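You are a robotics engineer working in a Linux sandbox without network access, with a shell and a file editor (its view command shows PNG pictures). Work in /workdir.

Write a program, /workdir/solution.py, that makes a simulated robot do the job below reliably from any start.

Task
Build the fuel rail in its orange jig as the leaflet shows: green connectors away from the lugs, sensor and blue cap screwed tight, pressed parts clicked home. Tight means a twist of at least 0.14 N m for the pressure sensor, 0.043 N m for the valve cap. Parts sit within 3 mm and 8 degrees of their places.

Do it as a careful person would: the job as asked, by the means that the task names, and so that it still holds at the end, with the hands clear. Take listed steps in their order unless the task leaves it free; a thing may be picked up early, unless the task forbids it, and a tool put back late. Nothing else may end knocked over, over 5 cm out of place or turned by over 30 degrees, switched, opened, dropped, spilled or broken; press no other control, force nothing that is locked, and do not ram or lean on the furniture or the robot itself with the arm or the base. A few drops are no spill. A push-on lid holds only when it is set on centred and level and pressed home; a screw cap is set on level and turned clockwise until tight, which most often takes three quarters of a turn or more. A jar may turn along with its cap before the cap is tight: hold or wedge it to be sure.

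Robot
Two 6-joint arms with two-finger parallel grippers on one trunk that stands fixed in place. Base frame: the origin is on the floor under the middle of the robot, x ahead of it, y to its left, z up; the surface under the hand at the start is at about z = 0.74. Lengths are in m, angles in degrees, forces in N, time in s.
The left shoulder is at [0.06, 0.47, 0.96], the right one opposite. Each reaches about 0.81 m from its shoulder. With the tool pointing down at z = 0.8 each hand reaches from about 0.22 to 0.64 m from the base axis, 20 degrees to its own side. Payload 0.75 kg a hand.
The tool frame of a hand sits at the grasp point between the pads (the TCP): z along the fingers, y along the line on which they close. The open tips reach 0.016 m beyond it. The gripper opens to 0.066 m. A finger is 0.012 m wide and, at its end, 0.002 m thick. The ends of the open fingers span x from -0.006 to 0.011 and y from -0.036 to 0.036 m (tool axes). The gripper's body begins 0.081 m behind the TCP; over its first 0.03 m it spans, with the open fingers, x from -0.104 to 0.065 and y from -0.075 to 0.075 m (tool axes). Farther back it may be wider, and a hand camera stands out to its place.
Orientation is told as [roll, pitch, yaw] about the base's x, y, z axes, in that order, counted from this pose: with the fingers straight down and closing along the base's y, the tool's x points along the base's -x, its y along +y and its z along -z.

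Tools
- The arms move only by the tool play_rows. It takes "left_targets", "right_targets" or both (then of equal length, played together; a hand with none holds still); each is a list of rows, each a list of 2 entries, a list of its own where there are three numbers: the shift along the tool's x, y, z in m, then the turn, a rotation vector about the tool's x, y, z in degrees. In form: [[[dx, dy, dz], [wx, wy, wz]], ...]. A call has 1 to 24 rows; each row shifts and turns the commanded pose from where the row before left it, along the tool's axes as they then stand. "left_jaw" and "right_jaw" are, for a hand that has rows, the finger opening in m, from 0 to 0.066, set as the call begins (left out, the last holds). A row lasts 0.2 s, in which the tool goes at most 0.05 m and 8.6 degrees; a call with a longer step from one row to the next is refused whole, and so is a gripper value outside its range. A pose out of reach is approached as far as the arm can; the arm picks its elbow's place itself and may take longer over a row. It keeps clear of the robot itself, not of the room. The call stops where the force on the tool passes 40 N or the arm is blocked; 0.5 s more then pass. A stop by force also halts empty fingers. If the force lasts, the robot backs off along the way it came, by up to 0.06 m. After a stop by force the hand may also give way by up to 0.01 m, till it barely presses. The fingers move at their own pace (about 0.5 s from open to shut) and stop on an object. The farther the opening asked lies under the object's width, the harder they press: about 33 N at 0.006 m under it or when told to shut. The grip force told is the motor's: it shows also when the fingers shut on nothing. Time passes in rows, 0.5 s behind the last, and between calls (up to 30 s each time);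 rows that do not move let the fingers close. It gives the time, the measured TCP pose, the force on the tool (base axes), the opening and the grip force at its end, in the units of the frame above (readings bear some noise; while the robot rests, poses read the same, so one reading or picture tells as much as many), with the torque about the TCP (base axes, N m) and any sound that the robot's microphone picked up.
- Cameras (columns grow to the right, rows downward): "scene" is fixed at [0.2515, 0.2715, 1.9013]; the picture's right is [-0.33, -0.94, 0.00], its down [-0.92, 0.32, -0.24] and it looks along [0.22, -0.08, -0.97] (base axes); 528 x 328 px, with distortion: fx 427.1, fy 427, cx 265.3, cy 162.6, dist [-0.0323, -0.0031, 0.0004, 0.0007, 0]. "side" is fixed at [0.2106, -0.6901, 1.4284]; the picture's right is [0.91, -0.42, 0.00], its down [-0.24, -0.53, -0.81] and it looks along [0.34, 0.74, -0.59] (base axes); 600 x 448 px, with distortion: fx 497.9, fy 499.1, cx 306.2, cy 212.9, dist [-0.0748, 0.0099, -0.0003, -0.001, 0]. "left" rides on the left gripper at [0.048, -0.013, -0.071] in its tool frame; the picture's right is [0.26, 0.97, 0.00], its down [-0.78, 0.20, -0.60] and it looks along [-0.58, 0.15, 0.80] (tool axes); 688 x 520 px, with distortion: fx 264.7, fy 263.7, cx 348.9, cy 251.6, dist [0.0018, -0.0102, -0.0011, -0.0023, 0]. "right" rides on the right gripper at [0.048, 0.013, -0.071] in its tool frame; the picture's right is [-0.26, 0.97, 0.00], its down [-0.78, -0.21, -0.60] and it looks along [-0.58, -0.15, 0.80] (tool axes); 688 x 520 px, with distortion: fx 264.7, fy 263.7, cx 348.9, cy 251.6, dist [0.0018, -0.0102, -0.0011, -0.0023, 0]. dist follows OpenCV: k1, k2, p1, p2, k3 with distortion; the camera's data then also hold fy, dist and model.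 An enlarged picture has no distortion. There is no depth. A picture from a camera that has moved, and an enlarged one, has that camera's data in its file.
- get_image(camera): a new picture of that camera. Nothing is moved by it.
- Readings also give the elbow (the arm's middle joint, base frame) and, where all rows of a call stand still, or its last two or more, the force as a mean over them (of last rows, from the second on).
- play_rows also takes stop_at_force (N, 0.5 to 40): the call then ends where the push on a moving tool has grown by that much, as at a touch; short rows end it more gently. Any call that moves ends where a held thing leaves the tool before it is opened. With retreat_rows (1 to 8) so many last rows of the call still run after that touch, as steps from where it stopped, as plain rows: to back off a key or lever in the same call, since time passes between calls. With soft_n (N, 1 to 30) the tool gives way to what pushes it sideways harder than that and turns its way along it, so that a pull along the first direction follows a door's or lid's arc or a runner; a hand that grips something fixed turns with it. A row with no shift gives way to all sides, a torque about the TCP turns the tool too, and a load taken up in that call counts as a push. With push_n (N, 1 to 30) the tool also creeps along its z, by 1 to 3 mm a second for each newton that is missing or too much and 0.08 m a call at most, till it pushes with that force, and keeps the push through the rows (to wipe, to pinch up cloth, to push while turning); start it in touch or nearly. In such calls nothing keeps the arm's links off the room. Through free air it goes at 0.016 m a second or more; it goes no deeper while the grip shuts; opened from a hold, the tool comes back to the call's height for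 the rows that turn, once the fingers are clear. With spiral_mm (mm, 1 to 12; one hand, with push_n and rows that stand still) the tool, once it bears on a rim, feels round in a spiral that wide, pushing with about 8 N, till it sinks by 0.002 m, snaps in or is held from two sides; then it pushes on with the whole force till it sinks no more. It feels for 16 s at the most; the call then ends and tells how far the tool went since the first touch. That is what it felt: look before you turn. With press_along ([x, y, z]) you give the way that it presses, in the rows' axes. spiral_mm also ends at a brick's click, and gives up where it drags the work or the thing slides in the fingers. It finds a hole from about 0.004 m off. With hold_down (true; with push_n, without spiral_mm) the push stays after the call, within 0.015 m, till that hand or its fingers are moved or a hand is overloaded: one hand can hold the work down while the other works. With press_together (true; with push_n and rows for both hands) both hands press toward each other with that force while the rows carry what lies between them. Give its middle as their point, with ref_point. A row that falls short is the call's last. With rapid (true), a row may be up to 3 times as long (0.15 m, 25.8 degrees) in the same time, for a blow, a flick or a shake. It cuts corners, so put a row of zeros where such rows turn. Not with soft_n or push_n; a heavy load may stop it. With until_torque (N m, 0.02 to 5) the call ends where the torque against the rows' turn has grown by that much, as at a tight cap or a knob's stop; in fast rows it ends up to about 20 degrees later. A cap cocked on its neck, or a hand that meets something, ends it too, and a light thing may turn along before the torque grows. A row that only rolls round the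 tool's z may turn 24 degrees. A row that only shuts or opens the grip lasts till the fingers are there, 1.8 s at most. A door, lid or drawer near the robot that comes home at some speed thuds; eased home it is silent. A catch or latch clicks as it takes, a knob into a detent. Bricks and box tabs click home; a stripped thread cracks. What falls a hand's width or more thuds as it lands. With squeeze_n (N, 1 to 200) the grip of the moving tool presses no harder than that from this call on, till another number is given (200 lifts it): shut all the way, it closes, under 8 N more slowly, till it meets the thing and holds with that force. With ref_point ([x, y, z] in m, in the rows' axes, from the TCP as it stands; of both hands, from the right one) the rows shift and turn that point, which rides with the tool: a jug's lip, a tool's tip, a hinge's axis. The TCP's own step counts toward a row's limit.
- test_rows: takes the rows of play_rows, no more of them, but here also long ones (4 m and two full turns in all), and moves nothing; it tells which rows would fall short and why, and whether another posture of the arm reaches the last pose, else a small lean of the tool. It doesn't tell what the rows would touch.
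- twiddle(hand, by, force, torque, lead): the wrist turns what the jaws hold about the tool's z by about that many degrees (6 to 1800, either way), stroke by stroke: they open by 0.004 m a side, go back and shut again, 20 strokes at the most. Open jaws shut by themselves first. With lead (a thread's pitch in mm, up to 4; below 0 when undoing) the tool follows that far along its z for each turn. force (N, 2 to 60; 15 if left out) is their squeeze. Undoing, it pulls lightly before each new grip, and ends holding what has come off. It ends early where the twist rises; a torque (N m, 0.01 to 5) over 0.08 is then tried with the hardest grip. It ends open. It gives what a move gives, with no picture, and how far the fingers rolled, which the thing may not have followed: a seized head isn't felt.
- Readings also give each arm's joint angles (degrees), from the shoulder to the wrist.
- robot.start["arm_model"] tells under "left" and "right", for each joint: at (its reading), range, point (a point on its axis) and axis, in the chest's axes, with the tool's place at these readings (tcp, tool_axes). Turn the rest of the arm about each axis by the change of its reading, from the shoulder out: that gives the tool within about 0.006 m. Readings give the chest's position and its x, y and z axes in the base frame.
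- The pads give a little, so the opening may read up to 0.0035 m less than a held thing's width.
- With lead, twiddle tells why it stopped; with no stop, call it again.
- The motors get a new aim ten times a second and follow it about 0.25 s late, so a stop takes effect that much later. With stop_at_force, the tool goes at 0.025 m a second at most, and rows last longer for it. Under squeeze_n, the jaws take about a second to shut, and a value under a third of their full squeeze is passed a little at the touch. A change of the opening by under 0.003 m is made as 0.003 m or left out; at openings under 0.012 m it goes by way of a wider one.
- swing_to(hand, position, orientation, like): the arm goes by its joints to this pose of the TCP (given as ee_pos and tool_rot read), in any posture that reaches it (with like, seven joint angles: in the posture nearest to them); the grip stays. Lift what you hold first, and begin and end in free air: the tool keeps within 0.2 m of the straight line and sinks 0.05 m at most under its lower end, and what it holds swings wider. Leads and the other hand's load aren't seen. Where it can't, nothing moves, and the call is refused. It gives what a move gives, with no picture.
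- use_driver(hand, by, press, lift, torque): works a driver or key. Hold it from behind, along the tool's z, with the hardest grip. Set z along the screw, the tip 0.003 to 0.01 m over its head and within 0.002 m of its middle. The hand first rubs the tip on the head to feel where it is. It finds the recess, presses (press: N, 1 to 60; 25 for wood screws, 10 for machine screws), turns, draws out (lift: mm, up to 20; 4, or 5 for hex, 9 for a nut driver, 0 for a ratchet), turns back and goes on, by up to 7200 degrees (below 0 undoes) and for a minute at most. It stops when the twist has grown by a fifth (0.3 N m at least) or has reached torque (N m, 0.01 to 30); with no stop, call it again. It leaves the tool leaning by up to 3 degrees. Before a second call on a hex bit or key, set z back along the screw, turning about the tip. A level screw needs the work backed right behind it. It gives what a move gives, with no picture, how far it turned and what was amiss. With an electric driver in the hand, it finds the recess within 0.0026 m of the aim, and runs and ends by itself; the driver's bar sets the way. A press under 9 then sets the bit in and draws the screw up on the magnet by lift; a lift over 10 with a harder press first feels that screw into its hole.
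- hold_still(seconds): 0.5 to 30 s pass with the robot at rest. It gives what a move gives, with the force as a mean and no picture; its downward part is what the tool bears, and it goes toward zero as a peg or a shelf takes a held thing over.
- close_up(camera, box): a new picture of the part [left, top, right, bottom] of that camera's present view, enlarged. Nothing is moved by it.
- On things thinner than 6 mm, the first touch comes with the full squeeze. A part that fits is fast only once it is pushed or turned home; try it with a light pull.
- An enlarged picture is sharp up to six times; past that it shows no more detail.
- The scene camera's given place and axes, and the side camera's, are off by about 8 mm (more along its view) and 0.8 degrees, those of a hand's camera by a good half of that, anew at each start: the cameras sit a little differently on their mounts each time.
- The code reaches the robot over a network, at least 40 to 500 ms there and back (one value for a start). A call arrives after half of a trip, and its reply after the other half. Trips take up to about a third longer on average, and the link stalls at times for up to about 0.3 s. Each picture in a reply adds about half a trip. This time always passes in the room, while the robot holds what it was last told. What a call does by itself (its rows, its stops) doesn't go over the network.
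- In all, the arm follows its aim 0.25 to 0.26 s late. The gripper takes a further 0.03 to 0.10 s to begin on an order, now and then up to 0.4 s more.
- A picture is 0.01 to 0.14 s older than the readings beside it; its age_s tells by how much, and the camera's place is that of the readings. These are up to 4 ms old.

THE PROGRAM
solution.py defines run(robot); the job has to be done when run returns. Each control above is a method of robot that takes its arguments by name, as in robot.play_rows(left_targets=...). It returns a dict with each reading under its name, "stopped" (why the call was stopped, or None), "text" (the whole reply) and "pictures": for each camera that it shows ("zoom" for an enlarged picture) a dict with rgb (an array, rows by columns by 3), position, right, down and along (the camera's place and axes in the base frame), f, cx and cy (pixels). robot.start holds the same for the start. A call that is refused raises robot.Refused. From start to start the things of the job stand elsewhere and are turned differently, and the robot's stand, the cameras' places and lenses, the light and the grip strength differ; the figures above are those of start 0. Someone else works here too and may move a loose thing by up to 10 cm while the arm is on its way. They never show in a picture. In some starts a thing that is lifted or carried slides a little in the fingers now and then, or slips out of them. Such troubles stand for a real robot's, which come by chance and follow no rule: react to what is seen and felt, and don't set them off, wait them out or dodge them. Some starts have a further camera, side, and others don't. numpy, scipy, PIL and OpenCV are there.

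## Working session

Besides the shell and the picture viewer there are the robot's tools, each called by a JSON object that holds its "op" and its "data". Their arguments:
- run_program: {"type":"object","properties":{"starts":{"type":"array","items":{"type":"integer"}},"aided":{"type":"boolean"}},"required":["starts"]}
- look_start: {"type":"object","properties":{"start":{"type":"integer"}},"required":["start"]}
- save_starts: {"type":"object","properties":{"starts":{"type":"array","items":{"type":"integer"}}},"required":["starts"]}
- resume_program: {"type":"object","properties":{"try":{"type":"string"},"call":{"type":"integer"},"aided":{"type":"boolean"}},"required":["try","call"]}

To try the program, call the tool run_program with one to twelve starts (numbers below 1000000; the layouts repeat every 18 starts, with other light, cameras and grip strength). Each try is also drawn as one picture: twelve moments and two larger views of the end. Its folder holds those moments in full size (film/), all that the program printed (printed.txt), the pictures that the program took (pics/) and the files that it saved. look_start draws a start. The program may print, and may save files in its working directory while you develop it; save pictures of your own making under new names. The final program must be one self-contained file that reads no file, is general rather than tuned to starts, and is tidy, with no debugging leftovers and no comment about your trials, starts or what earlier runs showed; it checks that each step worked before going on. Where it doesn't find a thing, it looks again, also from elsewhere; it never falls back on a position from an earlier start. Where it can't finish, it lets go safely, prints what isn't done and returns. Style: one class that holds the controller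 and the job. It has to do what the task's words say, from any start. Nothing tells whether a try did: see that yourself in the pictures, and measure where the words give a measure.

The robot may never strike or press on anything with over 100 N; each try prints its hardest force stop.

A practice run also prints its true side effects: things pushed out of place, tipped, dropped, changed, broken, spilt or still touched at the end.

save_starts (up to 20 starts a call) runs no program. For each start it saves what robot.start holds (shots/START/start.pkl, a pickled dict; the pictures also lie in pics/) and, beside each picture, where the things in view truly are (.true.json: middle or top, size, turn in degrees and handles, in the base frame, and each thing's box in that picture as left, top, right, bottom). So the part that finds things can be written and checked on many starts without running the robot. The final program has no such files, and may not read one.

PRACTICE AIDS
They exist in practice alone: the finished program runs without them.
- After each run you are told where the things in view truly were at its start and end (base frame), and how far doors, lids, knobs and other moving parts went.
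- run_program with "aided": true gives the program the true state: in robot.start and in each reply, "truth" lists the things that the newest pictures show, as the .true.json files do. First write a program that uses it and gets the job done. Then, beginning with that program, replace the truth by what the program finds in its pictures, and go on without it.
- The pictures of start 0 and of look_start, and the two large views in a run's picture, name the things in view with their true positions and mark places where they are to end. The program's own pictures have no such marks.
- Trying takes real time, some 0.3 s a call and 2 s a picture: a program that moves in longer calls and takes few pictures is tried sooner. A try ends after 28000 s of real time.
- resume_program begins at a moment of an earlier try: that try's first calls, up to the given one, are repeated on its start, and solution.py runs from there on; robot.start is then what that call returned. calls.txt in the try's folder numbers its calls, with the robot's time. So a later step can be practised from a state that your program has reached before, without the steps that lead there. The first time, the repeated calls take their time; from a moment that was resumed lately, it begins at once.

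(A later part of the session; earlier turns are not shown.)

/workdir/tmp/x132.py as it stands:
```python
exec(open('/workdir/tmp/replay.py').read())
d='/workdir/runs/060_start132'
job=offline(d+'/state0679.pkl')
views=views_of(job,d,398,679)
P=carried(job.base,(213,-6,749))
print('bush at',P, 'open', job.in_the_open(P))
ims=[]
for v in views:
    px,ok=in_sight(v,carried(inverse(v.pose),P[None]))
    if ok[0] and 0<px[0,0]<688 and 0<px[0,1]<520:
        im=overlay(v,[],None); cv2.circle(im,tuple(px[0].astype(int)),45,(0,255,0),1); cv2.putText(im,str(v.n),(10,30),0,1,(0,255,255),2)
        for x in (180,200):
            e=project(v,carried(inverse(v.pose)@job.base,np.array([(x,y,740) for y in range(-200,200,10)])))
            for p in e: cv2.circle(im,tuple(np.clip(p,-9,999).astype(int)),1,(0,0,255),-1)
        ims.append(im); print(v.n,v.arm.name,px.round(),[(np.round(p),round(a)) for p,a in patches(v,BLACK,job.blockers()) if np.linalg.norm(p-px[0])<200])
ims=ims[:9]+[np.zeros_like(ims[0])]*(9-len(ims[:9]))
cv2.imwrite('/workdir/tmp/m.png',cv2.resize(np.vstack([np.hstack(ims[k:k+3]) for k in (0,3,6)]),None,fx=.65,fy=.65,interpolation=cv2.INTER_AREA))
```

```bash
cd /workdir; cat src/h_fit.py
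```

```text
    # ------------------------------------------------------------ fitting

    @staticmethod
    def target(step):
        """The pose that the hand has to bring a step's part to."""
        return step.seat if step.cant is None else step.seat @ step.cant

    def seat_poses(self, arm, step):
        """The tool poses at which the held part is in its seat, and the effort of each."""
        part, grasps = arm.held, grasps_of(arm.held.kind)
        poses = self.target(step) @ (SPINS[:1] if part.kind in KEYED else SPINS) @ inverse(part.in_hand)
        lean = np.arctan2(-part.in_hand[0, 2], -part.in_hand[2, 2])
        drawback = grasps.drawbacks[part.grasp] + self.askew(part.kind, lean)
        costs = self.over_a_stroke(part.kind, self.delivery_effort(arm, poses))
        return poses, costs + (drawback if grasps.ends[part.grasp] == TOP else np.inf)

    @staticmethod
    def host_doubt(step):
        """How far the thing that takes a part may be from its drawn place."""
        shape, host = step.host
        to_middle = adjoint(shift(*-shape.middle) @ inverse(host) @ step.seat)
        return to_middle @ scatter((0.8, 0.8, 0.3), 2.0 if shape is DRAWINGS['injector'] else 0.3) @ to_middle.T

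    def around(self, step):
        """All that may hide some of a step's host."""
        return [(shape, pose) for shape, pose in self.fixed + self.blockers()
                if not (shape is step.host[0] and np.allclose(pose, step.host[1], atol=3))]

    def take_aim(self, arm, step):
        """Holds the part just over its seat and looks at both; gives the seat's pose as this arm has to reckon it."""
        part, (poses, costs) = arm.held, self.seat_poses(arm, step)
        seat = poses[np.argmin(costs + 0.1 * abs(self.joints(arm, poses)[0] - arm.q).max(1))] @ part.in_hand
        shape, host = step.host
        on_host, above = inverse(host) @ seat, shift(y=2.0 * (part.kind == 'bush'), z=step.depth + 9)
        if not self.travel(arm, above @ seat @ inverse(part.in_hand)):
            over_seat = np.linalg.norm((self.pose(arm) @ part.in_hand - seat)[:2, 3]) < 20
            return seat if self.slipped(arm) and over_seat else None
        for _ in range(3):
            before = part.in_hand
            view = self.picture(arm, np.vstack([self.framing(part, self.pose(arm) @ before, 8),
                                                self.framing(part, seat, 14)]), 1.0 if part.kind == 'rail' else 2.5)
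            if self.slipped(arm):
                break
            if not self.examine_held(arm, view):
                return self.set_down(arm)
            if apart(before, part.in_hand, 10, 10):
                return None
            pose = view.pose @ inverse(arm.camera) @ part.in_hand
            if part.kind != 'rail':
                fit = self.follow(view, shape, host, self.host_doubt(step), self.around(step) + [(part.drawing, pose)])
                seat = frame(seat[:3, :3], (fit.pose @ on_host)[:3, 3]) if fit.merit > LIKELY else seat
            miss = difference(above @ seat, pose)
            if np.linalg.norm(miss[:2]) < 3 and np.linalg.norm(miss[3:]) < 3 * DEG:
                break
            self.move(arm, above @ seat @ inverse(part.in_hand), 8)
        return seat

    def miss(self, arm, goal, point):
        """How far a point of the tool frame is from where it would be with the tool at the goal."""
        return carried(self.pose(arm), point) - carried(goal, point)

    def bear(self, arm, goal, point, force):
        """Pushes down at a point of the tool frame with about this force, along the line that leads to the goal."""
        q, lower = self.joints(arm, shift(z=self.miss(arm, goal, point)[2] - np.array([0, 3])) @ goal)[0]
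        way = np.sign(lower - arm.q) * (abs(lower - arm.q) > 0.05 * DEG)
        self.send(arm, [q - self.lag(arm, q, way) + self.yielding(arm, q, (0, 0, -force), point)] * 3)

    def hover(self, arm, goal, point, tolerance):
        """Comes down to a pose, again if need be, till a point is over its aim: the joints' friction scatters it."""
        for attempt in range(8):
            self.drive(arm, self.straight(arm, shift(z=7) @ goal, goal, 2.4), True)
            miss = np.linalg.norm(self.miss(arm, goal, point) * (1, 1, 0.2))
            if miss < tolerance * (1 + attempt / 6) or self.slipped(arm):
                break
            self.move(arm, shift(z=7) @ goal)

    def push(self, arm, goal, point, depth, most):
        """Feeds down the last stretch to the goal with a rising force, till it clicks; gives the height left."""
        force, self.clicked = 3.0, False
        if self.miss(arm, goal, point)[2] > depth + 2:
            self.hover(arm, shift(z=depth + 2) @ goal, point, 1.1)
        height = self.miss(arm, goal, point)[2]
        while force <= (most if height < depth - RIM else min(most, 11)) and height > (-4 if most > 9 else -1.5):
            if self.clicked or self.slipped(arm):
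                break
            self.bear(arm, goal, point, force)
            before, height = height, self.miss(arm, goal, point)[2]
            force += 0 if before - height > 1 else 2 if force < 9 else 3
        self.anchor(arm)
        return height

    def spin_path(self, arm, pose, start, end):
        """The joint path that turns the held part, at this pose, about its axis from one angle to another."""
        angles = np.linspace(start, end, int(abs(end - start) / (7.6 * DEG)) + 2)[1:]
        return list(self.joints(arm, pose @ turn('z', angles) @ inverse(arm.held.in_hand))[0])

    def stroke(self, arm, pose, start, end, push=0.0):
        """Turns the hand clockwise about the part's axis; gives the torque, in N m, that the wrist reads at the end."""
        self.send(arm, self.aims(arm, self.spin_path(arm, pose, start, end), push)[0])
        return -arm.told[:3, 2] @ self.reading[arm.name + '_torque']

    def spin_range(self, arm, seat):
        """The angles between which the arm can turn the held part with ease, half a turn apart at most."""
        angles = np.arange(-12, 13) * 15 * DEG
        costs = self.delivery_effort(arm, seat @ turn('z', angles) @ inverse(arm.held.in_hand))
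        _, low, high = min((costs[i:j + 1].max() - 0.3 * (j - i) + 0.02 * i, i, j)
                           for i in range(13) for j in range(max(12, i + 3), i + 13))
        return angles[high], angles[low]

    def screw(self, arm, step, seat, height):
        """Turns the held part by more than its thread's length, and on till the fingers slip on it; tells if tight."""
        part, opening = arm.held, grasps_of(arm.held.kind).openings[arm.held.grasp]
        (high, low), pitch = self.spin_range(arm, seat), PITCHES[part.kind] / (2 * np.pi)
        pose, slips = shift(z=height) @ seat, 0
        self.stroke(arm, pose, 0, low, push=3)
        self.anchor(arm)
        self.grip(arm, opening)
        self.drive(arm, self.spin_path(arm, pose, low, low + 30 * DEG))
        idle = [self.stroke(arm, pose, low + angle * DEG, low + (angle - 10) * DEG) for angle in (30, 20, 10)]
        for height in np.arange(height + pitch * (2 * low - high), -3.5, pitch * (low - high)):
            pose, arm.jaw = shift(z=max(height, 0.5)) @ seat, opening
            self.anchor(arm)
            self.drive(arm, [arm.q] * 3 + self.spin_path(arm, pose, low, high))
            self.grip(arm, 0.0)
            twist = self.stroke(arm, pose, high, low)
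            idle += [twist] * int(height > 0.5)
            slips = slips + 1 if twist - np.median(idle) > SLIP_TWIST and not self.slipped(arm) else 0
            if slips >= 2 and height < -1.3:
                start = min(high, low + 90 * DEG)
                return part.kind == 'valve cap' or self.tighten(arm, seat, start, low, np.median(idle))
        return False

    def tighten(self, arm, seat, start, end, idle):
        """Takes the sensor by its hexagon and turns it in small steps till the twist is well over what is asked."""
        in_hand = arm.held.in_hand
        pose = shift(z=HEXAGON_HEIGHT - carried(inverse(in_hand), (PAD_X, 0, BITES[0][0]))[2]) @ seat
        self.anchor(arm)
        self.grip(arm, HEXAGON_OPENING)
        self.drive(arm, self.spin_path(arm, seat, end, start))
        self.move(arm, pose @ turn('z', start) @ inverse(in_hand), 4, True)
        self.grip(arm, 0.0)
        angles = np.arange(start, end, -2.5 * DEG)
        tight = any(self.stroke(arm, pose, a, b) - idle > SENSOR_TWIST for a, b in zip(angles, angles[1:]))
        self.grip(arm, HEXAGON_OPENING)
        return tight

    @staticmethod
    def snags(step):
        """Poses near which a part may stick on its way in: a bush cocked in the mouth of its hole, others too high."""
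        if step.kind == 'bush':
            return step.seat @ shift(z=11.5) @ SPINS[::3] @ turn('y', 32 * DEG) @ shift(z=-7)
        return step.seat @ shift(z=np.arange(5, step.depth, 5))

    def inspect(self, arm, step):
        """Looks at the part that was left in a seat; gives its fit, measured against its host."""
        part, (shape, host) = step.part, step.host
        view = self.picture(arm, self.framing(part, part.pose, 14), 1.5 if part.kind == 'rail' else 3)
        base = self.follow(view, shape, host, self.host_doubt(step), self.around(step))
        error = base.pose @ inverse(host) if base.merit > LIKELY else np.eye(4)
        to_middle, best = adjoint(shift(z=5 - part.drawing.middle[2])), Record(merit=-1.0)
        for poses, lean in ((np.array([part.pose, step.seat]), 1.0), (self.snags(step), 6.0)):
            spin = 1.0 if part.kind in KEYED else 15.0
            doubt = to_middle @ scatter((0.6, 0.6, 1.5), (lean, lean, spin)) @ to_middle.T
            fit = self.follow(view, part.drawing, error @ poses, doubt, self.fixed + self.blockers(part))
            best = fit if fit.merit > best.merit + 0.05 else best
            if best.merit > PLAIN or part.kind == 'rail':
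                break
        best.pose = inverse(error) @ best.pose
        return best

    @staticmethod
    def twist(step):
        """How far a keyed part is turned in its seat."""
        return abs(difference(step.seat, step.part.pose)[5]) * (step.kind in KEYED)

    def check(self, arm, step, home):
        """Decides from a look at it whether a step is done, or its part is to be pressed again, or has gone astray."""
        part = step.part
        fits = [self.inspect(arm, step)] if self.covered(part, self.pose(arm) @ arm.camera) < 0.3 else []
        while len(fits) < 3 and not any(fit.merit > SURE for fit in fits):
            fits.append(self.inspect(self.look_at(part), step))
        fit = max(fits, key=lambda option: option.merit)
        part.pose = fit.pose if fit.merit > LIKELY else part.pose
        offset, lean = (part.pose - step.seat)[:3, 3], slant(part.pose)
        if fit.merit <= LIKELY and not home:
            step.part = None
            self.look_for(part)
        elif np.linalg.norm(offset) < 2.2 and max(lean, self.twist(step)) < (1.5 if part.kind == 'rail' else 7) * DEG:
            step.done = home or part.kind in LAID
        elif part.kind == 'rail' or np.linalg.norm(offset[:2]) > 5.5 or lean > 45 * DEG:
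            step.part = None
        if step.done and part.kind in KEYED:
            part.pose = step.seat

    def reclaim(self, step):
        """Looks whether a part that has gone missing sits in this step's seat."""
        missing = [part for part in self.loose(step.kind) if part.pose is None]
        if missing and not step.part and not any(arm.held for arm in self.arms):
            part = step.part = missing[0]
            part.pose = step.seat
            fit = self.inspect(self.look_at(part), step)
            step.part, part.pose = (part, fit.pose) if fit.merit > PLAIN and part.kind != 'rail' else (None, None)

    def fit(self, arm, step, seat):
        """Lays, presses or screws the held part into its seat, and checks it; one that won't go in is kept in hand."""
        part, depth = arm.held, step.depth - (self.target(step) - step.seat)[2, 3]
        most = PUSHES.get(part.kind, 30) if step.cant is None else 5
        height = self.push(arm, seat @ inverse(part.in_hand), part.in_hand[:3, 3], depth, most)
        home = self.clicked
        if self.slipped(arm):
            height = 0.0
        elif not home and height > depth - RIM:
            self.move(arm, shift(z=10) @ self.pose(arm), 5)
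            return
        elif part.kind in PITCHES:
            home = self.screw(arm, step, seat, height)
            self.anchor(arm)
        step.part, part.pose = part, shift(z=0 if home else max(height, 0)) @ step.seat @ turn('z', heading(seat))
        self.let_go(arm, 50 if part.kind in ('rail', 'sensor') else 35)
        self.check(arm, step, home)

    def plan_touch(self, part, start, end, way=None):
        """The arm, its first pose and its fingertip for a stroke between two points, pushing down or a level way."""
        count = 4000
        poses, sides = hand_turns(self.rng, count, 35), self.rng.choice((-1, 1), count)
        tips = np.c_[PAD_X + np.clip(-40 * poses[:, 2, 0], -4, 4), sides * (OPEN / 2 + 1), np.full(count, TIP)]
        inward = -sides[:, None] * poses[:, :3, 1]
        if way is None:
            awry = 8 * abs(inward[:, 2])
        else:
            tips[:, :2] = np.c_[np.full(count, PAD_X), sides * OPEN / 2]
            awry = 25 * (1 - unit(inward * (1, 1, 0)) @ way) + 20 * np.maximum(-inward[:, 2], 0)
        poses[:, :3, 3] = start - (poses[:, :3, :3] @ tips[:, :, None])[:, :, 0]
        costs = np.array([self.effort(arm, shift(*end - start) @ poses, (OPEN, OPEN), part) + awry +
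                          np.minimum(self.effort(arm, poses, (OPEN, OPEN), part), 10) / 2 +
                          0.3 * abs(self.joints(arm, poses)[0] - arm.q).max(1) for arm in self.arms])
        index, k = np.unravel_index(costs.argmin(), costs.shape)
        self.arms[index].jaw = OPEN
        return self.arms[index] if costs.min() < np.inf else None, poses[k], tips[k]

    def stand_up(self, step):
        """Nudges the head of a bush that stands cocked in the mouth of its hole, so that it drops in."""
        part, (radius, height) = step.part, BUSH_HEAD
        outward = unit(part.pose[:3, 2] * (1, 1, 0))
        end = step.seat[:3, 3] + radius * outward + (0, 0, height)
        start = end + (4 + 20 * np.sin(slant(part.pose))) * outward + (0, 0, 2.5)
        arm, pose, _ = self.plan_touch(part, start, end, -outward)
        if arm and self.travel(arm, pose @ shift(z=-25)):
            self.move(arm, pose, 4, True)
            self.move(arm, shift(*end - start) @ pose, 2)
            self.move(arm, pose @ shift(z=-35), 10)
            self.check(arm, step, False)

    def press(self, step):
        """Presses a part that stands loose in its seat home with one fingertip; a ring is pressed on its high side."""
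        part = step.part
        spot = np.r_[8 * unit(part.pose[2, :2]) * (part.kind == 'ring'), part.drawing.corners[:, 2].max()]
        start, end = carried(part.pose, spot), carried(step.seat @ turn('z', heading(part.pose)), spot)
        arm, touch, tip = self.plan_touch(part, start, end)
        if arm and self.travel(arm, shift(z=15) @ touch):
            self.move(arm, shift(z=1) @ touch, 3, True)
            self.bear(arm, touch, tip, 4)
            self.push(arm, shift(*end - start) @ touch, tip, step.depth + 10, PUSHES.get(part.kind, 33))
            self.move(arm, self.pose(arm) @ shift(z=-35), 12)
            self.check(arm, step, self.clicked)

    # ------------------------------------------------------------ the job

    def loose(self, kind=None):
        return [part for part in self.parts if kind in (None, part.kind) and
                not any(step.part is part for step in self.steps)]

    def last_step(self, part):
        """The number of the last step that may need this part."""
        return max(k for k, step in enumerate(self.steps) if step.kind == part.kind)

    def room_at(self, part, offset=(0, 0, 0)):
        """The least effort of gripping a part where it lies, or beside that place."""
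        grasps = grasps_of(part.kind)
        poses = shift(*offset) @ part.pose @ inverse(grasps.poses)
        return min((self.effort(arm, poses, grasps.spans, part) + grasps.drawbacks).min() for arm in self.arms)

    def set_down(self, arm):
        """Empties a hand onto the table."""
        for _ in range(3):
            if self.still_holds(arm):
                self.put_down(arm, self.fitting_efforts(arm.held, self.steps[self.last_step(arm.held)].seat))
        if self.still_holds(arm):
            self.lower(arm)

    def set_aside(self, part):
        """Moves a part to a free place on the table."""
        for _ in range(3):
            arm = self.pick(part, self.fitting_efforts(part, self.steps[self.last_step(part)].seat))
            if arm:
                return self.set_down(arm)

    def make_way(self):
        """Moves the parts that lie in the way of the work, or would be hard to get at by the time they're needed."""
        for part in self.loose():
            if part.pose is None or part.kind == 'rail' or (abs(part.pose[:2, 3]) > (330, 170)).any():
                continue
            points = carried(part.pose, part.drawing.skin)
            cover, effort = self.heights(points, 5, part), self.room_at(part)
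            with self.as_built([step for step in self.steps[:self.last_step(part)] if not step.done]):
                hindered = (self.heights(points, 5, part) > cover).any() or self.room_at(part) > effort + SETTING
            if hindered:
                self.set_aside(part)

    def plan_shove(self, part, way):
        """The effort, the arm and the first pose of a stroke of the shut fingers that moves a part this way."""
        points, count = carried(part.pose, part.drawing.skin), 40000
        sunk = [(self.heights(points + gone * way, 0, part) > points[:, 2] + 1).mean() for gone in (0, 8, 20)]
        starts, options = hand_turns(self.rng, count, 52), [(np.inf, None, None)]
        starts[:, :3, 3] = self.rng.choice(points, count) - self.rng.uniform(4, 14, (count, 1)) * way - \
            starts[:, :3, :3] @ (PAD_X, 0, TIP)
        hulls, tips = [carried(part.pose, hull) for hull in part.drawing.hulls], fingers(0)[fingers(0)[:, 2] > -8]
        for arm in self.arms if max(sunk) < sunk[0] + 0.04 else ():
            poses = starts[self.joints(arm, starts)[1] & (starts[:, 2, 3] > 0)][:1500]
            costs = np.max([self.effort(arm, shift(*gone * way) @ poses, (0, 0), part) for gone in (0, 15, 30)], axis=0)
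            levers = (poses @ shift(PAD_X, 0, TIP))[:, :3, 3] - carried(part.pose, part.drawing.middle)
            costs += np.linalg.norm(np.cross(levers, way), axis=1) / 2.5
            rows = np.argsort(costs)[:500]
            spots = tips @ np.swapaxes(poses[rows, :3, :3], 1, 2) + poses[rows, None, :3, 3]
            gaps, bites = [distance_from(hulls, spots + gone * way).min(1) for gone in (0, 12)]
            costs = costs[rows] + np.maximum(bites + 4, 0) - 3 * way @ unit(self.shoulder(arm) - points.mean(0))
            options += [(costs[k], arm, poses[rows[k]]) for k in np.flatnonzero((gaps > 1.5) & (bites < -2))]
        return min(options, key=lambda option: option[0])

    def shove(self, part):
        """Pushes a part that no hand can grip a little way along the table; tells whether there was a way to."""
        options, room = [], self.room_at(part)
        for way in SPINS[::2, :3, 0]:
            rooms = np.array([self.room_at(part, gone * way) for gone in (20, 45)])
            cost, arm, start = self.plan_shove(part, way) if rooms.min() <= room - 0.5 else (np.inf, None, None)
            if cost < np.inf:
                options.append((cost + np.minimum(rooms, 15) @ (0.7, 0.5) + self.rng.uniform(0, 1.5), way, arm, start))
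        if not options:
            return False
        (_, way, arm, start), before = min(options, key=lambda option: option[0]), part.pose
        arm.jaw = OPEN
        self.travel(arm, self.standoff(arm, start, part))
        if self.examine(arm, part):
            start, arm.jaw = shift(*(part.pose - before)[:2, 3]) @ start, 0.0
            if self.travel(arm, shift(z=30) @ start) and self.move(arm, start, 6, True):
                self.move(arm, shift(*30 * way) @ start, 3)
                self.move(arm, shift(z=40) @ self.pose(arm), 12)
                part.pose = shift(*22 * way) @ part.pose
            self.grip(arm, OPEN)
        self.look_for(part)
        return True

    def free(self, part):
        """Makes room for the fingers at a part by moving a neighbour, or else the part; tells whether it moved any."""
        allowance, points = 20 * (part.kind == 'rail'), carried(part.pose, part.drawing.skin)
        if self.room_at(part) > 15 + allowance:
            self.map_clutter(self.scan(points.mean(0) * (1, 1, 0), 100))
            self.examine(self.look_at(part), part)
        tightness = self.room_at(part) - allowance
        gaps = [(distance_from([carried(other.pose, hull) for hull in other.drawing.hulls], points).min(), other)
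                for other in self.loose() if other is not part and other.pose is not None and other.kind != 'rail']
        for gap, other in sorted(gaps, key=lambda pair: pair[0]):
            if tightness > 6.5 and gap < 30 and self.room_at(other) < 8:
                self.set_aside(other)
                return True
        return tightness > 15 and self.shove(part)

    def fetch(self, step):
        """Gets a part for a step into a hand that can fit it; gives that arm."""
        searches = meetings = 0
        for _ in range(14):
            arm = next((arm for arm in self.arms if self.still_holds(arm)), None)
            known = [part for part in self.loose(step.kind) if part.pose is not None]
            fitting = self.fitting_efforts(self.loose(step.kind)[0], self.target(step))
            if arm:
                own = self.seat_poses(arm, step)[1].min()
                if own < fitting.min() + SETTING + 1:
                    return arm
                meetings += 1
                by_foot = grasps_of(step.kind).ends[arm.held.grasp] == FOOT
                meeting = self.plan_meeting(arm, fitting) if by_foot and meetings % 4 else None
                if meeting and meeting.cost < np.inf and meeting.fitting < fitting.min() + SETTING + 2:
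                    self.hand_over(arm, meeting)
                elif not self.put_down(arm, fitting):
                    if own < np.inf:
                        return arm
                    self.set_down(arm)
            elif len(known) < len(self.loose(step.kind)) and searches < (1 if known else 3):
                searches += 1
                self.survey()
            elif known:
                efforts = [self.picking_efforts(part, part.pose, fitting).min() for part in known]
                self.pick(known[np.argmin(np.minimum(efforts, self.rng.uniform(40, 50, len(known))))], fitting)
        return None

    def plan_cant(self, step):
        """Where no hand can bring a bush in upright, it is stood aslant in the mouth of its hole; gives that slant."""
        part = self.loose(step.kind)[0]
        best, least = None, self.fitting_efforts(part, step.seat).min()
        for tilt, towards in product((8, 14, 20, 26) if step.kind == 'bush' else (), range(0, 181, 15)):
            cant, drawback = shift(z=7.8) @ turn('z', towards * DEG) @ turn('y', tilt * DEG) @ shift(z=-4), 4 + tilt / 5
            if least > drawback:
                cost = drawback + self.fitting_efforts(part, step.seat @ cant).min()
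                best, least = (cant, cost) if cost < least else (best, least)
        return best

    def refit(self, step):
        """Grips a part again that stands in its seat but isn't home, and fits it anew; a keyed one is drawn out."""
        part, seat = step.part, step.part.pose.copy()
        arm = self.take(part, self.fitting_efforts(part, step.seat))
        step.part = part if part.pose is not None and np.allclose(part.pose[:2, 3], seat[:2, 3], atol=3) else None
        if arm and part.kind in KEYED:
            self.move(arm, shift(z=step.depth + 9) @ self.pose(arm), 5)
        elif arm:
            seat = self.pose(arm) @ part.in_hand
            self.fit(arm, step, shift(*seat[:2, 3], step.seat[2, 3]) @ turn('z', heading(seat)))

    def perform(self, step):
        """Carries out one step, in several attempts if need be; tells whether it is done."""
        self.make_way()
        step.cant = self.plan_cant(step)
        for attempt in range(1, 13):
            for arm in self.arms if attempt % 4 == 0 else ():
                self.set_down(arm)
            self.reclaim(step)
            if step.part and (step.kind in PITCHES or attempt % 4 == 0 or self.twist(step) > 4 * DEG):
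                self.refit(step)
            elif step.part and step.kind == 'bush' and slant(step.part.pose) > 12 * DEG:
                self.stand_up(step)
            elif step.part:
                self.press(step)
            else:
                arm = self.fetch(step)
                if arm is None:
                    break
                seat = self.take_aim(arm, step)
                if seat is not None:
                    self.fit(arm, step, seat)
            if step.done:
                break
        return step.done

    def run(self):
        try:
            if self.get_ready():
                for _ in range(2):
                    if any(part.pose is None for part in self.parts):
                        self.survey()
                all(self.perform(step) for step in self.steps)
        except self.troubles as trouble:
            print('The work is broken off:', trouble)
        for action, arm in product((self.set_down, self.park), self.arms):
            with suppress(*self.troubles):
                action(arm)
        missing = [step.kind for step in self.steps if not step.done]
        print('Not done: ' + ', '.join(missing) + '.' if missing else 'The fuel rail is built.')


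def run(robot):
    FuelRailJob(robot).run()
```

```bash
cd /workdir; cat src/d_control.py
```

```text
# ---------------------------------------------------------------- controller and job

PICTURE = np.array([688.0, 520.0])
MAP_CORNER, MAP_SIZE = np.array([-1000, -700]), (1500, 2000)
ARM_DOUBT = np.r_[60, 60, 8, np.array([0.5, 0.5, 4, 2, 1, 1, 4, 3, 4]) * DEG, 0.5, 0.4, 0.7, np.array([0.3] * 3) * DEG]
POSE_NOISE = scatter(0.3, 0.08)
SAG = np.array([0, 0.225, 0.13, 1.0, 0.6, 1.0]) * DEG
FRICTION = np.array([0.15, 0.7, 0.33, 0.25, 0.25, 0.25]) * DEG
OPEN = 66.0
WEIGHTS = {'rail': 4.0}
SQUEEZES = {'ring': 1.5}
PUSHES = {'rail': 9, 'valve cap': 7, 'sensor': 7, 'ring': 7, 'nozzle cap': 7}
PITCHES = {'valve cap': 1.2, 'sensor': 1.5}
KEYED, LYING, LAID = ('rail', 'injector'), ('injector', 'sensor', 'bush'), ('rail', 'ring', 'nozzle cap')
HANDING, SETTING = 2.5, 3.5
RIM = 1.3
SLIP_TWIST, SENSOR_TWIST = 0.06, 0.26
HEXAGON_HEIGHT, HEXAGON_OPENING = 17.0, 36.0
BUSH_HEAD = (9.0, 14.0)
COUNTS = {'injector': 4, 'ring': 4, 'nozzle cap': 4, 'bush': 2}
FAINT, LIKELY, SURE, PLAIN, CLEAR = 0.33, 0.45, 0.55, 0.62, 0.73
SPIN_TRIALS = {'sensor': (0, 15, -15, 30), 'injector': (0, 12, -12, 24, -24, 36, -36, 48, -48)}


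def leaflet():
    """The steps in their order: what goes where, how far it has to go in, and the drawing and pose of its host."""
    def step(kind, host, x, y, entry, seat):
        return Record(kind=kind, host=host, seat=host[1] @ shift(x, y, seat), depth=entry - seat,
                      cant=None, part=None, done=False)

    rail = DRAWINGS['rail'], RAIL_SEAT
    injectors = [step('injector', rail, x, 0, 32, 21) for x in CUPS]
    nozzles = [(DRAWINGS['injector'], injector.seat) for injector in injectors]
    return [step('rail', (FIXTURE, np.eye(4)), 0, 0, 39, 26), step('inlet cap', rail, 179, 0, 58, 43),
            step('damper', rail, 93, 0, 28, 17.5), step('valve cap', rail, -93, 0, 36, 28.4),
            step('sensor', rail, 0, 0, 28, 19.6),
            *[step('bush', rail, x, LUG_HOLE, 10, 2.8) for x in (-93, 93)], *injectors,
            *[step('ring', nozzle, 0, 0, 78.3, 55) for nozzle in nozzles],
            *[step('nozzle cap', nozzle, 0, 0, 78.3, 65) for nozzle in nozzles]]


class FuelRailJob:
    """Calibrates both arms on the jig, finds the parts and builds them in, in the leaflet's order."""

    def __init__(self, robot):
        self.robot, self.reading, self.troubles = robot, robot.start, (robot.Refused, ValueError, IndexError)
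        self.rng = np.random.default_rng(0)
        self.base = shift(z=-TABLE_HEIGHT)
        self.fixed, self.barred, self.bare = [], np.zeros(MAP_SIZE, np.uint8), np.zeros((400, 215), bool)
        self.parts = [Record(kind=kind, drawing=shape, weight=WEIGHTS.get(kind, 0.2), pose=None)
                      for kind, shape in DRAWINGS.items() for _ in range(COUNTS.get(kind, 1))]
        self.steps, self.maps, self.clicked, self.rail_heading = leaflet(), {}, False, None
        self.arms = [self.new_arm(name, side) for name, side in SIDES.items()]

    # ------------------------------------------------------------ readings and calibration

    def new_arm(self, name, side):
        shoulder = shift(*np.round(np.array(self.reading['chest position']) * 1000) + [60, -470 * side, 0])
        arm = Record(name=name, side=side, shoulder=shoulder, errors=np.zeros(18), doubt=np.diag(ARM_DOUBT ** 2),
                     sightings=[], bias=np.zeros((2, 6)), grey=np.full(3, 128.0), held=None, jaw=OPEN, pinned=False,
                     setbacks=[])
        self.read(arm)
        arm.command = arm.told
        arm.camera = arm.told_camera = inverse(shoulder @ links(side, arm.q)[-1]) @ \
            self.camera_pose(self.reading['pictures'][name])
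        return arm

    @staticmethod
    def camera_pose(picture):
        axes = Rotation.from_matrix(np.c_[picture['right'], picture['down'], picture['along']]).as_matrix()
        return frame(axes, np.array(picture['position']) * 1000)

    def read(self, arm):
        """Takes the newest readings; the tool's pose is told more finely than the joints, so both are used."""
        name = arm.name
        rotation = Rotation.from_euler('xyz', self.reading[name + '_tool_rot'], degrees=True).as_matrix()
        arm.told = frame(rotation @ FINGERS_DOWN, np.array(self.reading[name + '_ee_pos']) * 1000)
        q = np.delete(self.reading[name + '_joint angles'], 2) * DEG
        frames = arm.shoulder @ links(arm.side, q)
        weights = np.repeat([0.0075, 1], 3)
        slopes = adjoint(frame(frames[-1, :3, :3].T, 0)) @ jacobian(arm.side, frames, frames[-1, :3, 3])
        arm.q = q + np.linalg.lstsq(np.vstack([slopes * weights[:, None], np.eye(6)]),
                                    np.r_[difference(frames[-1], arm.told) * weights, np.zeros(6)], rcond=None)[0]
        arm.opening = self.reading[name + '_grip_width'] * 1000

    def call(self, control, **arguments):
        self.reading = getattr(self.robot, control)(**arguments)
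        self.clicked |= any(line.startswith('heard') and ('snap' in line or 'click' in line)
                            for line in self.reading['text'].splitlines())
        for arm in self.arms:
            self.read(arm)
        return self.reading

    def frames(self, arm, q):
        """The true frames of the joints and the tool at these joint readings."""
        frames = self.base @ arm.shoulder @ nudge(arm.errors[:6]) @ links(arm.side, q + arm.errors[6:12])
        frames[-1] = frames[-1] @ nudge(arm.errors[12:])
        return frames

    def pose(self, arm, q=None):
        return self.frames(arm, arm.q if q is None else q)[-1]

    def shoulder(self, arm):
        return self.frames(arm, arm.q)[0, :3, 3]

    def joints(self, arm, poses):
        """The joint readings that truly bring the tool to these poses, and whether the arm can take them."""
        root = self.base @ arm.shoulder @ nudge(arm.errors[:6])
        q, reached = joints_for(arm.side, inverse(root) @ poses @ inverse(nudge(arm.errors[12:])))
        q = q - arm.errors[6:12]
        return q, reached & ((q > JOINT_LIMITS[0]) & (q < JOINT_LIMITS[1])).all(-1)

    def camera_slopes(self, arm, q):
        """The camera's pose, and how it changes with each of the arm's errors."""
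        frames = self.frames(arm, q)
        camera = frames[-1] @ arm.camera
        slopes = np.c_[adjoint(inverse(camera) @ self.base @ arm.shoulder @ nudge(arm.errors[:6])),
                       adjoint(frame(camera[:3, :3].T, 0)) @ jacobian(arm.side, frames, camera[:3, 3]),
                       adjoint(inverse(arm.camera))]
        return camera, slopes

    def calibrate(self, arm, rounds):
        """Fits the arm's errors to all its sightings of the jig, trusting those less that stand out."""
        for _ in range(rounds):
            normal, pull = np.diag(ARM_DOUBT ** -2.0), -arm.errors / ARM_DOUBT ** 2
            for sighting in arm.sightings:
                camera, slopes = self.camera_slopes(arm, sighting.q)
                miss = difference(camera, sighting.camera)
                weight = sighting.weight / (1 + (rounds == 1) * miss @ sighting.weight @ miss / 30)
                normal += slopes.T @ weight @ slopes
                pull += slopes.T @ weight @ miss
            arm.doubt = np.linalg.inv(normal)
            arm.errors = arm.errors + arm.doubt @ pull

    # ------------------------------------------------------------ pictures

    def picture(self, arm, points=None, zoom=1.0, middle=PICTURE / 2):
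        """A view from the arm's camera, enlarged round a pixel, or round points of the world as far as they fit."""
        if points is not None:
            in_camera = carried(inverse(self.pose(arm) @ arm.camera), np.reshape(points, (-1, 3)))
            pixels = project(self.lenses[arm.name], in_camera)
            middle = (pixels.min(0) + pixels.max(0)) / 2
            zoom = np.clip((PICTURE / (np.ptp(pixels, axis=0) + 1)).min(), 1, zoom)
        corner = np.clip(middle - PICTURE / zoom / 2, 0, PICTURE - PICTURE / zoom)
        box = np.r_[corner, corner + PICTURE / zoom].round().tolist()
        return self.view_of(arm, self.robot.close_up(camera=arm.name, box=box)['pictures']['zoom'])

    def view_of(self, arm, shot):
        tool = inverse(arm.shoulder) @ self.camera_pose(shot) @ inverse(arm.told_camera)
        view = Record(arm=arm, q=joints_for(arm.side, tool)[0], opening=arm.opening, focal=shot['f'],
                      centre=np.array([shot['cx'], shot['cy']]), masked=np.ones(shot['rgb'].shape[:2], np.uint8))
        view.pose = self.pose(arm, view.q) @ arm.camera
        view.masked[4:-4, 4:-4] = 0
        for side in (1, -1):
            for k in range(len(FINGER) - 1):
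                corners = carried(inverse(arm.camera), finger_corners(side, arm.opening, FINGER[k:k + 2]))
                fill(view.masked, project(view, corners), 1)
        view.masked = cv2.dilate(view.masked, np.ones((7, 7), np.uint8))
        pixels = np.argwhere(view.masked[::12, ::12] == 0) * 12
        spots = on_level(view, pixels[:, ::-1], 0.0)
        on_table = (self.heights(spots, 20) == 0) & self.on_bench(spots)
        view.balanced = on_table.sum() > 150
        if view.balanced:
            arm.grey = np.median(shot['rgb'][tuple(pixels[on_table].T)], axis=0) + 1.0
        view.photo = np.uint8(shot['rgb']).tobytes(), shot['rgb'].shape, tuple(arm.grey)
        return view

    def on_bench(self, points, margin=0.0):
        x, y, _ = np.moveaxis(carried(inverse(self.base), points), -1, 0)
        return (x > 200 + margin) & (x < 820 - margin) & (abs(y) < 690 - margin)

    def find_camera(self, arm):
        """Finds where the camera sits on its hand from the fingers' edges at three openings."""
        shots = []
        for opening in (OPEN, 45.0, 24.0):
            self.grip(arm, opening)
            view = self.picture(arm, carried(self.pose(arm), (0, 0, 5)), 2.2)
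            view.masked[4:-4, 4:-4] = 0
            shots.append((view, fingertip_drawing(arm.opening)))
        doubt, best = scatter(3.5, 0.5), None
        to_camera = adjoint(inverse(arm.told_camera))
        for view, fingers in shots[:2] * 2:
            view.pose = arm.told_camera
            at_middle = adjoint(shift(*-fingers.middle) @ arm.told_camera)
            pose = search(view, fingers, np.eye(4), at_middle @ doubt @ at_middle.T, self.rng)
            fits = []
            for other, drawn in shots:
                other.pose = arm.told_camera
                at_middle = adjoint(shift(*-drawn.middle) @ arm.told_camera)
                fits.append(refine([other], drawn, pose, at_middle @ scatter(3.5, 0.3) @ at_middle.T,
                                   (5, 3, 2, 1.5, 1.2), expected=np.eye(4)))
            score = np.mean([fit.score for fit in fits])
            if best is None or score > best.score:
                evidence = sum(fit.evidence for fit in fits) + to_camera.T @ np.linalg.inv(doubt) @ to_camera * 1e-3
                step = np.linalg.solve(evidence, sum(fit.evidence @ difference(pose, fit.pose) for fit in fits))
                best = Record(score=score, pose=pose @ nudge(step))
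            if best.score > 0.7:
                break
        arm.camera = inverse(best.pose) @ arm.told_camera
        return best.score

    def sight_jig(self, view, doubt=None):
        """Looks for the jig in a view; where it is found, the view's pose and the arm's calibration are mended."""
        arm = view.arm
        view.pose, slopes = self.camera_slopes(arm, view.q)
        to_middle = adjoint(shift(*-FIXTURE.middle) @ view.pose)
        if doubt is None:
            doubt = to_middle @ (slopes @ arm.doubt @ slopes.T + 4 * POSE_NOISE) @ to_middle.T
        blockers = self.blockers()
        for attempt in range(3):
            start = np.eye(4)
            if attempt or np.trace(doubt[:3, :3]) > 3:
                start = search(view, FIXTURE, start, doubt * (1 + attempt), self.rng, blockers)
            fit = refine([view], FIXTURE, start, doubt * 9, (2, 1.5, 1, 1, 0.8), blockers, np.eye(4))
            if fit.count < 60:
                break
            if fit.score > 0.66:
                view.pose = inverse(fit.pose) @ view.pose
                to_camera = adjoint(view.pose)
                doubt = np.linalg.inv(to_camera.T @ fit.evidence @ to_camera + np.linalg.inv(scatter(50, 10)))
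                arm.sightings.append(Record(q=view.q, camera=view.pose, weight=np.linalg.inv(doubt + POSE_NOISE)))
                self.calibrate(arm, 3 if len(arm.sightings) < 5 else 1)
                return True
        return False

    # ------------------------------------------------------------ room to move

    def blockers(self, but=None):
        return [(part.drawing, part.pose) for part in self.parts if part is not but and part.pose is not None]

    def heights(self, points, margin, but=None):
        """The height of the highest thing within a margin of each point."""
        things = self.fixed + self.blockers(but)
        state = b''.join(pose.round(1).tobytes() for _, pose in things)
        if state not in self.maps:
            heights = self.barred.copy()
            hulls = [carried(pose, hull) for shape, pose in things for hull in shape.hulls]
            for hull in sorted(hulls, key=lambda corners: corners[:, 2].max()):
                fill(heights, hull[:, :2] - MAP_CORNER, int(np.clip(hull[:, 2].max().round(), 0, 255)))
            self.maps = dict(list(self.maps.items())[-1:] + [(state, {0: heights})])
        maps = self.maps[state]
        if margin not in maps:
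            maps[margin] = cv2.dilate(maps[0], disc(margin) if margin < 8 else square(2 * margin + 1))
        cells = np.clip((points[..., :2] - MAP_CORNER).round().astype(int), 0, np.array(MAP_SIZE[::-1]) - 1)
        return maps[margin][cells[..., 1], cells[..., 0]]

    def headroom(self, poses, points, margin, but=None, floor=0):
        """How high the lowest of some points that ride with the tool stays over what lies under it."""
        if len(poses) > 400:
            return np.hstack([self.headroom(half, points, margin, but, floor) for half in np.array_split(poses, 2)])
        spots = points @ np.swapaxes(poses[..., :3, :3], -1, -2) + poses[..., None, :3, 3]
        heights = self.heights(spots, margin, but)
        return (spots[..., 2] - np.where(heights == 255, 330, np.maximum(heights, floor, dtype=float))).min(-1)

    @contextmanager
    def as_built(self, steps):
        """For the while, the parts of these steps count as standing in their seats."""
        fixed, self.fixed = self.fixed, self.fixed + [(DRAWINGS[step.kind], step.seat) for step in steps]
        try:
            yield
        finally:
            self.fixed = fixed

    def riders(self, arm):
        """Points on the hand and on what it holds."""
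        points = [fingers(max(arm.jaw, arm.opening))[::3], HAND_SKIN[::2]]
        if arm.held:
            points.append(carried(arm.held.in_hand, arm.held.drawing.skin))
        return np.vstack(points)

    # ------------------------------------------------------------ motion

    def yielding(self, arm, q, force, point):
        """How far the joints give under a force at a point of the tool frame."""
        frames = self.frames(arm, q)
        return jacobian(arm.side, frames, carried(frames[-1], point))[:3].T @ force / JOINT_STIFFNESS

    def lag(self, arm, q, way):
        """How far the joints stay off their aim after moving one way (1, -1) or while they rest (0)."""
        sag = SAG * weight_torques(arm.side, q)
        if arm.held:
            sag = sag + self.yielding(arm, q, (0, 0, -arm.held.weight), arm.held.in_hand[:3, 3])
        return sag - way * (FRICTION + [0, 0.3, 0, 0, 0, 0] * abs(sag)) + arm.bias[0] + way * arm.bias[1]

    def send(self, arm, aims, **options):
        """Plays joint aims as rows; tells whether they ran through."""
        poses, last = [], arm.command
        for aim in aims:
            pose = arm.shoulder @ links(arm.side, aim)[-1]
            step = difference(last, pose)
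            count = int(max(np.linalg.norm(step[:3]) / 49, np.linalg.norm(step[3:]) / (8.5 * DEG))) + 1
            poses += [last @ nudge(step * (k + 1) / count) for k in range(count)]
            last = pose
        for batch in np.array_split(poses, (len(poses) + 23) // 24):
            steps = [difference(a, b) for a, b in zip([arm.command, *batch], batch)]
            rows = [[(step[:3] / 1000).tolist(), (step[3:] / DEG).tolist()] for step in steps]
            reply = self.call('play_rows', **{arm.name + '_targets': rows, arm.name + '_jaw': arm.jaw / 1000},
                              **options)
            arm.command = batch[-1]
            if reply['stopped'] or np.linalg.norm(arm.command[:3, 3] - arm.told[:3, 3]) > 45:
                arm.command = arm.told
                self.anchor(arm)
                return False
        return True

    def anchor(self, arm):
        """Orders the arm to where it is: this takes off any push, and makes its commanded pose known anew."""
        aim = arm.q - self.lag(arm, arm.q, 0)
        pose = arm.shoulder @ links(arm.side, aim)[-1]
        angles = Rotation.from_matrix(pose[:3, :3] @ FINGERS_DOWN).as_euler('xyz', degrees=True)
        with suppress(self.robot.Refused):
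            self.call('swing_to', hand=arm.name, position=(pose[:3, 3] / 1000).tolist(), orientation=angles.tolist(),
                      like=np.insert(aim / DEG, 2, 0).tolist())
            arm.command = pose

    def overloaded(self, arm, q):
        return arm.held is not None and shoulder_load(q, arm.held.weight) > SHOULDER_LIFTS + 0.2

    def spared(self, arm, path):
        """Far out, the shoulder holds a heavy load but can't raise it: there the elbow has to make the height."""
        eased = [arm.q]
        for q in path:
            if q[1] < eased[-1][1] and self.overloaded(arm, eased[-1]):
                wanted, held = self.frames(arm, q), np.r_[q[0], eased[-1][1], q[2:]]
                for _ in range(4):
                    elbow, wrist = self.frames(arm, held)[[2, 4], :3, 3]
                    held[2] += (wrist[2] - wanted[4, 2, 3]) / np.linalg.norm((wrist - elbow)[:2])
                    held[2] = max(held[2], JOINT_LIMITS[0, 2] + 8 * DEG)
                q = self.joints(arm, shift(*(self.frames(arm, held)[4, :3, 3] - wanted[4, :3, 3])) @ wanted[-1])[0]
                q[1] = held[1]
            eased.append(q)
        return eased[1:]

    def aims(self, arm, path, push=0.0):
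        """Aims that lead each joint along a path by its friction, and press the fingertips down; the last way too."""
        aims, way = [], np.zeros(6)
        for last, q in zip([arm.q, *path], path):
            way = np.clip(way + (q - last) / (0.03 * DEG), -1, 1)
            aims.append(q - self.lag(arm, q, way) + self.yielding(arm, q, (0, 0, -push), (PAD_X, 0, TIP)))
        return aims, way

    def drive(self, arm, path, exact=False):
        """Takes the joints along a path, and leaves them where they don't creep."""
        if exact:
            self.anchor(arm)
        path = self.spared(arm, path)
        (aims, way), last = self.aims(arm, path), path[-1]
        moved = abs(last - arm.q) > 0.25 * DEG
        arrived = self.send(arm, aims + aims[-1:] * (2 if exact else 1) + [last - self.lag(arm, last, 0)])
        if arrived and exact:
            miss = np.clip(arm.q - last, -0.4 * DEG, 0.4 * DEG) * moved
            arm.bias = np.clip(arm.bias + 0.1 * np.array([miss, miss * way]), -0.2 * DEG, 0.2 * DEG)
        return arrived

    def straight(self, arm, start, goal, step):
        """The joint path along a straight line of the tool."""
        way = difference(start, goal)
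        count = int(max(np.linalg.norm(way[:3]) / step, np.linalg.norm(way[3:]) / (min(step / 4, 7) * DEG))) + 1
        return list(self.joints(arm, np.array([start @ nudge(way * (k + 1) / count) for k in range(count)]))[0])

    def move(self, arm, goal, step=20.0, exact=False):
        return self.drive(arm, self.straight(arm, self.pose(arm), goal, step), exact)

    def crossing(self, arm, start, goal, count):
        """The joint path from one pose to another; the rail is kept level on it, by turning about the wrist."""
        path = np.linspace(*self.joints(arm, np.array([start, goal]))[0], count + 1)
        if not arm.held or arm.held.kind != 'rail':
            return list(path)
        wrists, in_hand = self.pose(arm, path) @ shift(z=-HAND), arm.held.in_hand[:3, :3]
        angles = Rotation.from_matrix(wrists[:, :3, :3] @ in_hand).as_euler('ZYX')
        angles[:, 1:] = np.linspace(angles[0, 1:], angles[-1, 1:], count + 1)
        wrists[:, :3, :3] = Rotation.from_euler('ZYX', angles).as_matrix() @ in_hand.T
        return list(self.joints(arm, wrists @ shift(z=HAND))[0])

    def route(self, arm, goal):
        """The joint path up, across as low as is safe, and down to a pose, and how much headroom it lacks."""
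        start, riders = self.pose(arm), self.riders(arm)
        level, lack = min(start[2, 3], goal[2, 3]), 0.0
        pace, floor = (0.6, 0) if arm.held and arm.held.kind == 'rail' else (1.0, 25)
        for _ in range(8):
            level += np.clip(lack + 2, 8, 60) * (lack > 0)
            tops = [shift(z=max(level - pose[2, 3], 0)) @ pose for pose in (start, goal)]
            probes = self.pose(arm, np.array(self.spared(arm, self.crossing(arm, *tops, 20))))
            steps = np.array([difference(u, v) for u, v in zip(probes, probes[1:])])
            length = np.linalg.norm(steps[:, :3], axis=1).sum()
            lack = min(22, 8 + length / 8) - self.headroom(probes, riders, 20, floor=floor * (length > 150)).min()
            if lack <= 0:
                break
        turning, rise = np.linalg.norm(steps[:, 3:], axis=1).sum(), arm.q[1] - self.joints(arm, goal)[0][1]
        count = int(max(length / 42, turning / (7.8 * DEG), rise / (4.5 * DEG)) / pace) + 1
        path = self.straight(arm, start, tops[0], 35 * pace) if tops[0][2, 3] > start[2, 3] else []
        path += self.crossing(arm, *tops, count)[1:]
        if tops[1][2, 3] > goal[2, 3]:
            path += self.straight(arm, tops[1], goal, 30 * pace)
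        before = path[-2] if len(path) > 1 else arm.q
        return path[:-1] + [0.75 * path[-1] + 0.25 * before, path[-1]], lack

    def tucked(self, arm, shoulder):
        """The path to a pose with the shoulder at this angle and under little load, in which the rail lies level."""
        count, part = 60000, arm.held
        waist, elbow, yaw, roll = self.rng.uniform((20, 40, -180, -14), (80, 115, 180, 14), (count, 4)).T * DEG
        postures = np.c_[waist, np.full(count, shoulder), elbow, np.zeros((count, 3))]
        wrists = np.vstack([self.pose(arm, q)[:, :3] @ (0, 0, -HAND, 1) for q in np.array_split(postures, 20)])
        poses = turn('z', yaw) @ turn('x', roll) @ inverse(part.in_hand)
        poses[:, :3, 3] = wrists + HAND * poses[:, :3, 2]
        q, usable = self.joints(arm, poses)
        loads = shoulder_load(q, part.weight) - SHOULDER_LIFTS
        usable &= (loads < 0.2) & (poses[:, 2, 3] > 40) & (poses[:, 2, 3] < 180)
        for end in (-190, 190):
            usable &= self.on_bench((poses @ part.in_hand @ shift(x=end))[:, :3, 3], -20)
        costs = 6 * np.maximum(loads + 0.5, 0) + abs(roll) + abs(q - arm.q) @ (1, 0, 0, 0.3, 0, 0.5) + strain(q) / 2
        rows = np.flatnonzero(usable)[np.argsort(costs[usable])[:3000]]
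        rows = rows[self.headroom(poses[rows], self.riders(arm)[::2], 20) > 12]
        routes = (self.route(arm, pose) for pose in poses[np.r_[rows[:20], rows[20::20]][:60]])
        return next((path for path, lack in routes if lack < 8 and np.max(path, axis=0)[4] < JOINT_LIMITS[1, 4]), None)

    def relieve(self, arm):
        """Swings the rail away from the back of the bench and draws it in under the forearm, to raise the shoulder."""
        self.drive(arm, self.route(arm, self.pose(arm, np.r_[max(arm.q[0], 56 * DEG), arm.q[1:]]))[0])
        for shoulder in (arm.q[1], 28 * DEG):
            path = None if self.slipped(arm) else self.tucked(arm, shoulder)
            if path is None or not self.drive(arm, path):
                return

    def travel(self, arm, goal, exact=False, alone=True):
        """Goes to a pose after the other arm has made room; a stop by the joints' friction is tried again."""
        if alone:
            self.park(self.other(arm))
        for _ in range(4):
            if self.overloaded(arm, arm.q) and self.joints(arm, goal)[0][1] < arm.q[1] - 1.5 * DEG:
                self.relieve(arm)
                arm.pinned = self.overloaded(arm, arm.q)
            elif self.drive(arm, self.route(arm, goal)[0], exact):
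                return not self.slipped(arm)
            if self.slipped(arm):
                break
        return False

    def grip(self, arm, opening, **options):
        arm.jaw = opening
        still = [[[0, 0, 0], [0, 0, 0]]]
        self.call('play_rows', **{arm.name + '_targets': still, arm.name + '_jaw': opening / 1000}, **options)

    def park(self, arm):
        pose = self.base @ frame(FINGERS_DOWN, (250, -600 * arm.side, TABLE_HEIGHT + 270))
        if np.linalg.norm(self.pose(arm)[:3, 3] - pose[:3, 3]) > 40:
            self.travel(arm, pose, alone=False)

    def other(self, arm):
        return self.arms[arm is self.arms[0]]

    def facing(self, arm, point, distance, turns, aside=-0.12):
        """Tool poses, turned as given, from which the camera sees a point just past the fingertips."""
        poses = np.array(turns)
        poses[..., :3, 3] = point - poses[..., :3, :3] @ (arm.camera[:3, 3] + distance * unit(np.array([aside, 0, 1])))
        return poses
```

```bash
cd /workdir; time python3 tmp/x132.py; cat tmp/replay.py; cat tmp/t1.py
```

```text
bush at [-108.44 -242.59    9.  ] open True
400 left [[597. 105.]] [(array([619.,  66.]), 3651)]
401 left [[ 42. 111.]] []
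405 right [[176. 218.]] [(array([332., 104.]), 57143)]
410 left [[514.  63.]] [(array([583.,  45.]), 3632)]
413 left [[451. 135.]] [(array([351.,  63.]), 14722)]
433 left [[530. 485.]] [(array([621., 442.]), 4535)]
435 left [[639.  21.]] [(array([667.,  28.]), 213)]
436 left [[83. 28.]] []
441 left [[531. 161.]] [(array([365.,  73.]), 17614)]
460 right [[135. 262.]] [(array([202., 352.]), 29510)]
530 left [[242. 223.]] [(array([128., 213.]), 31643)]
533 left [[ 95. 151.]] []
552 left [[676. 320.]] []
553 left [[120. 322.]] []
587 left [[153. 334.]] []
602 left [[590. 372.]] [(array([612., 456.]), 6421)]
603 left [[ 35. 373.]] [(array([ 57., 192.]), 102), (array([ 54., 456.]), 7942)]
635 left [[141. 285.]] [(array([ 71., 256.]), 7635)]
647 left [[538. 115.]] [(array([457.,  51.]), 9535)]
exec(open('/workdir/tmp/t1.py').read())
class Replay:
    Refused=KeyError
    def __init__(self,d):
        self.f=open(d+'/tape.pkl','rb'); self.start=pickle.load(self.f)[2]; self.n=0; self.clock=0
    def __getattr__(self,name):
        def go(**k):
            nm,kk,r=pickle.load(self.f); assert nm==name,(nm,name,self.n)
            self.n+=1; self.clock=r.get('clock',0)
            r['pictures']={c:{**p,'rgb':cv2.imdecode(p['rgb'],1)} for c,p in r['pictures'].items()}
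            return r
        return go
def views_of(job,d,n0,n1):
    """views of the close-ups between calls n0 and n1, with the job's calibration"""
    f=open(d+'/tape.pkl','rb'); pickle.load(f); out=[]
    for n in range(1,n1+1):
        nm,k,r=pickle.load(f)
        if nm!='close_up':
            job.reading=r
            if n>n0-3:
                for a in job.arms: job.read(a)
        elif n>n0:
            shot=r['pictures']['zoom']; shot['rgb']=cv2.imdecode(shot['rgb'],1)
            v=job.view_of(job.arms[k['camera']=='right'],shot); v.n=n; out.append(v)
    return out
import sys; sys.path.insert(0,'/workdir/dev')
import os; os.chdir('/tmp')
src=open('/workdir/dev/job.py').read()+open('/workdir/dev/harness.py').read()+open('/workdir/dev/common.py').read()
exec(src)
class R: 
    n=0; clock=0; Refused=Exception
def offline(path, tape=None):
    r=R(); f=open(os.path.dirname(path)+'/tape.pkl','rb'); r.start=pickle.load(f)[2]
    job=X.restore(r,path); return job
real	0m3.778s
user	0m3.574s
sys	0m0.293s
```

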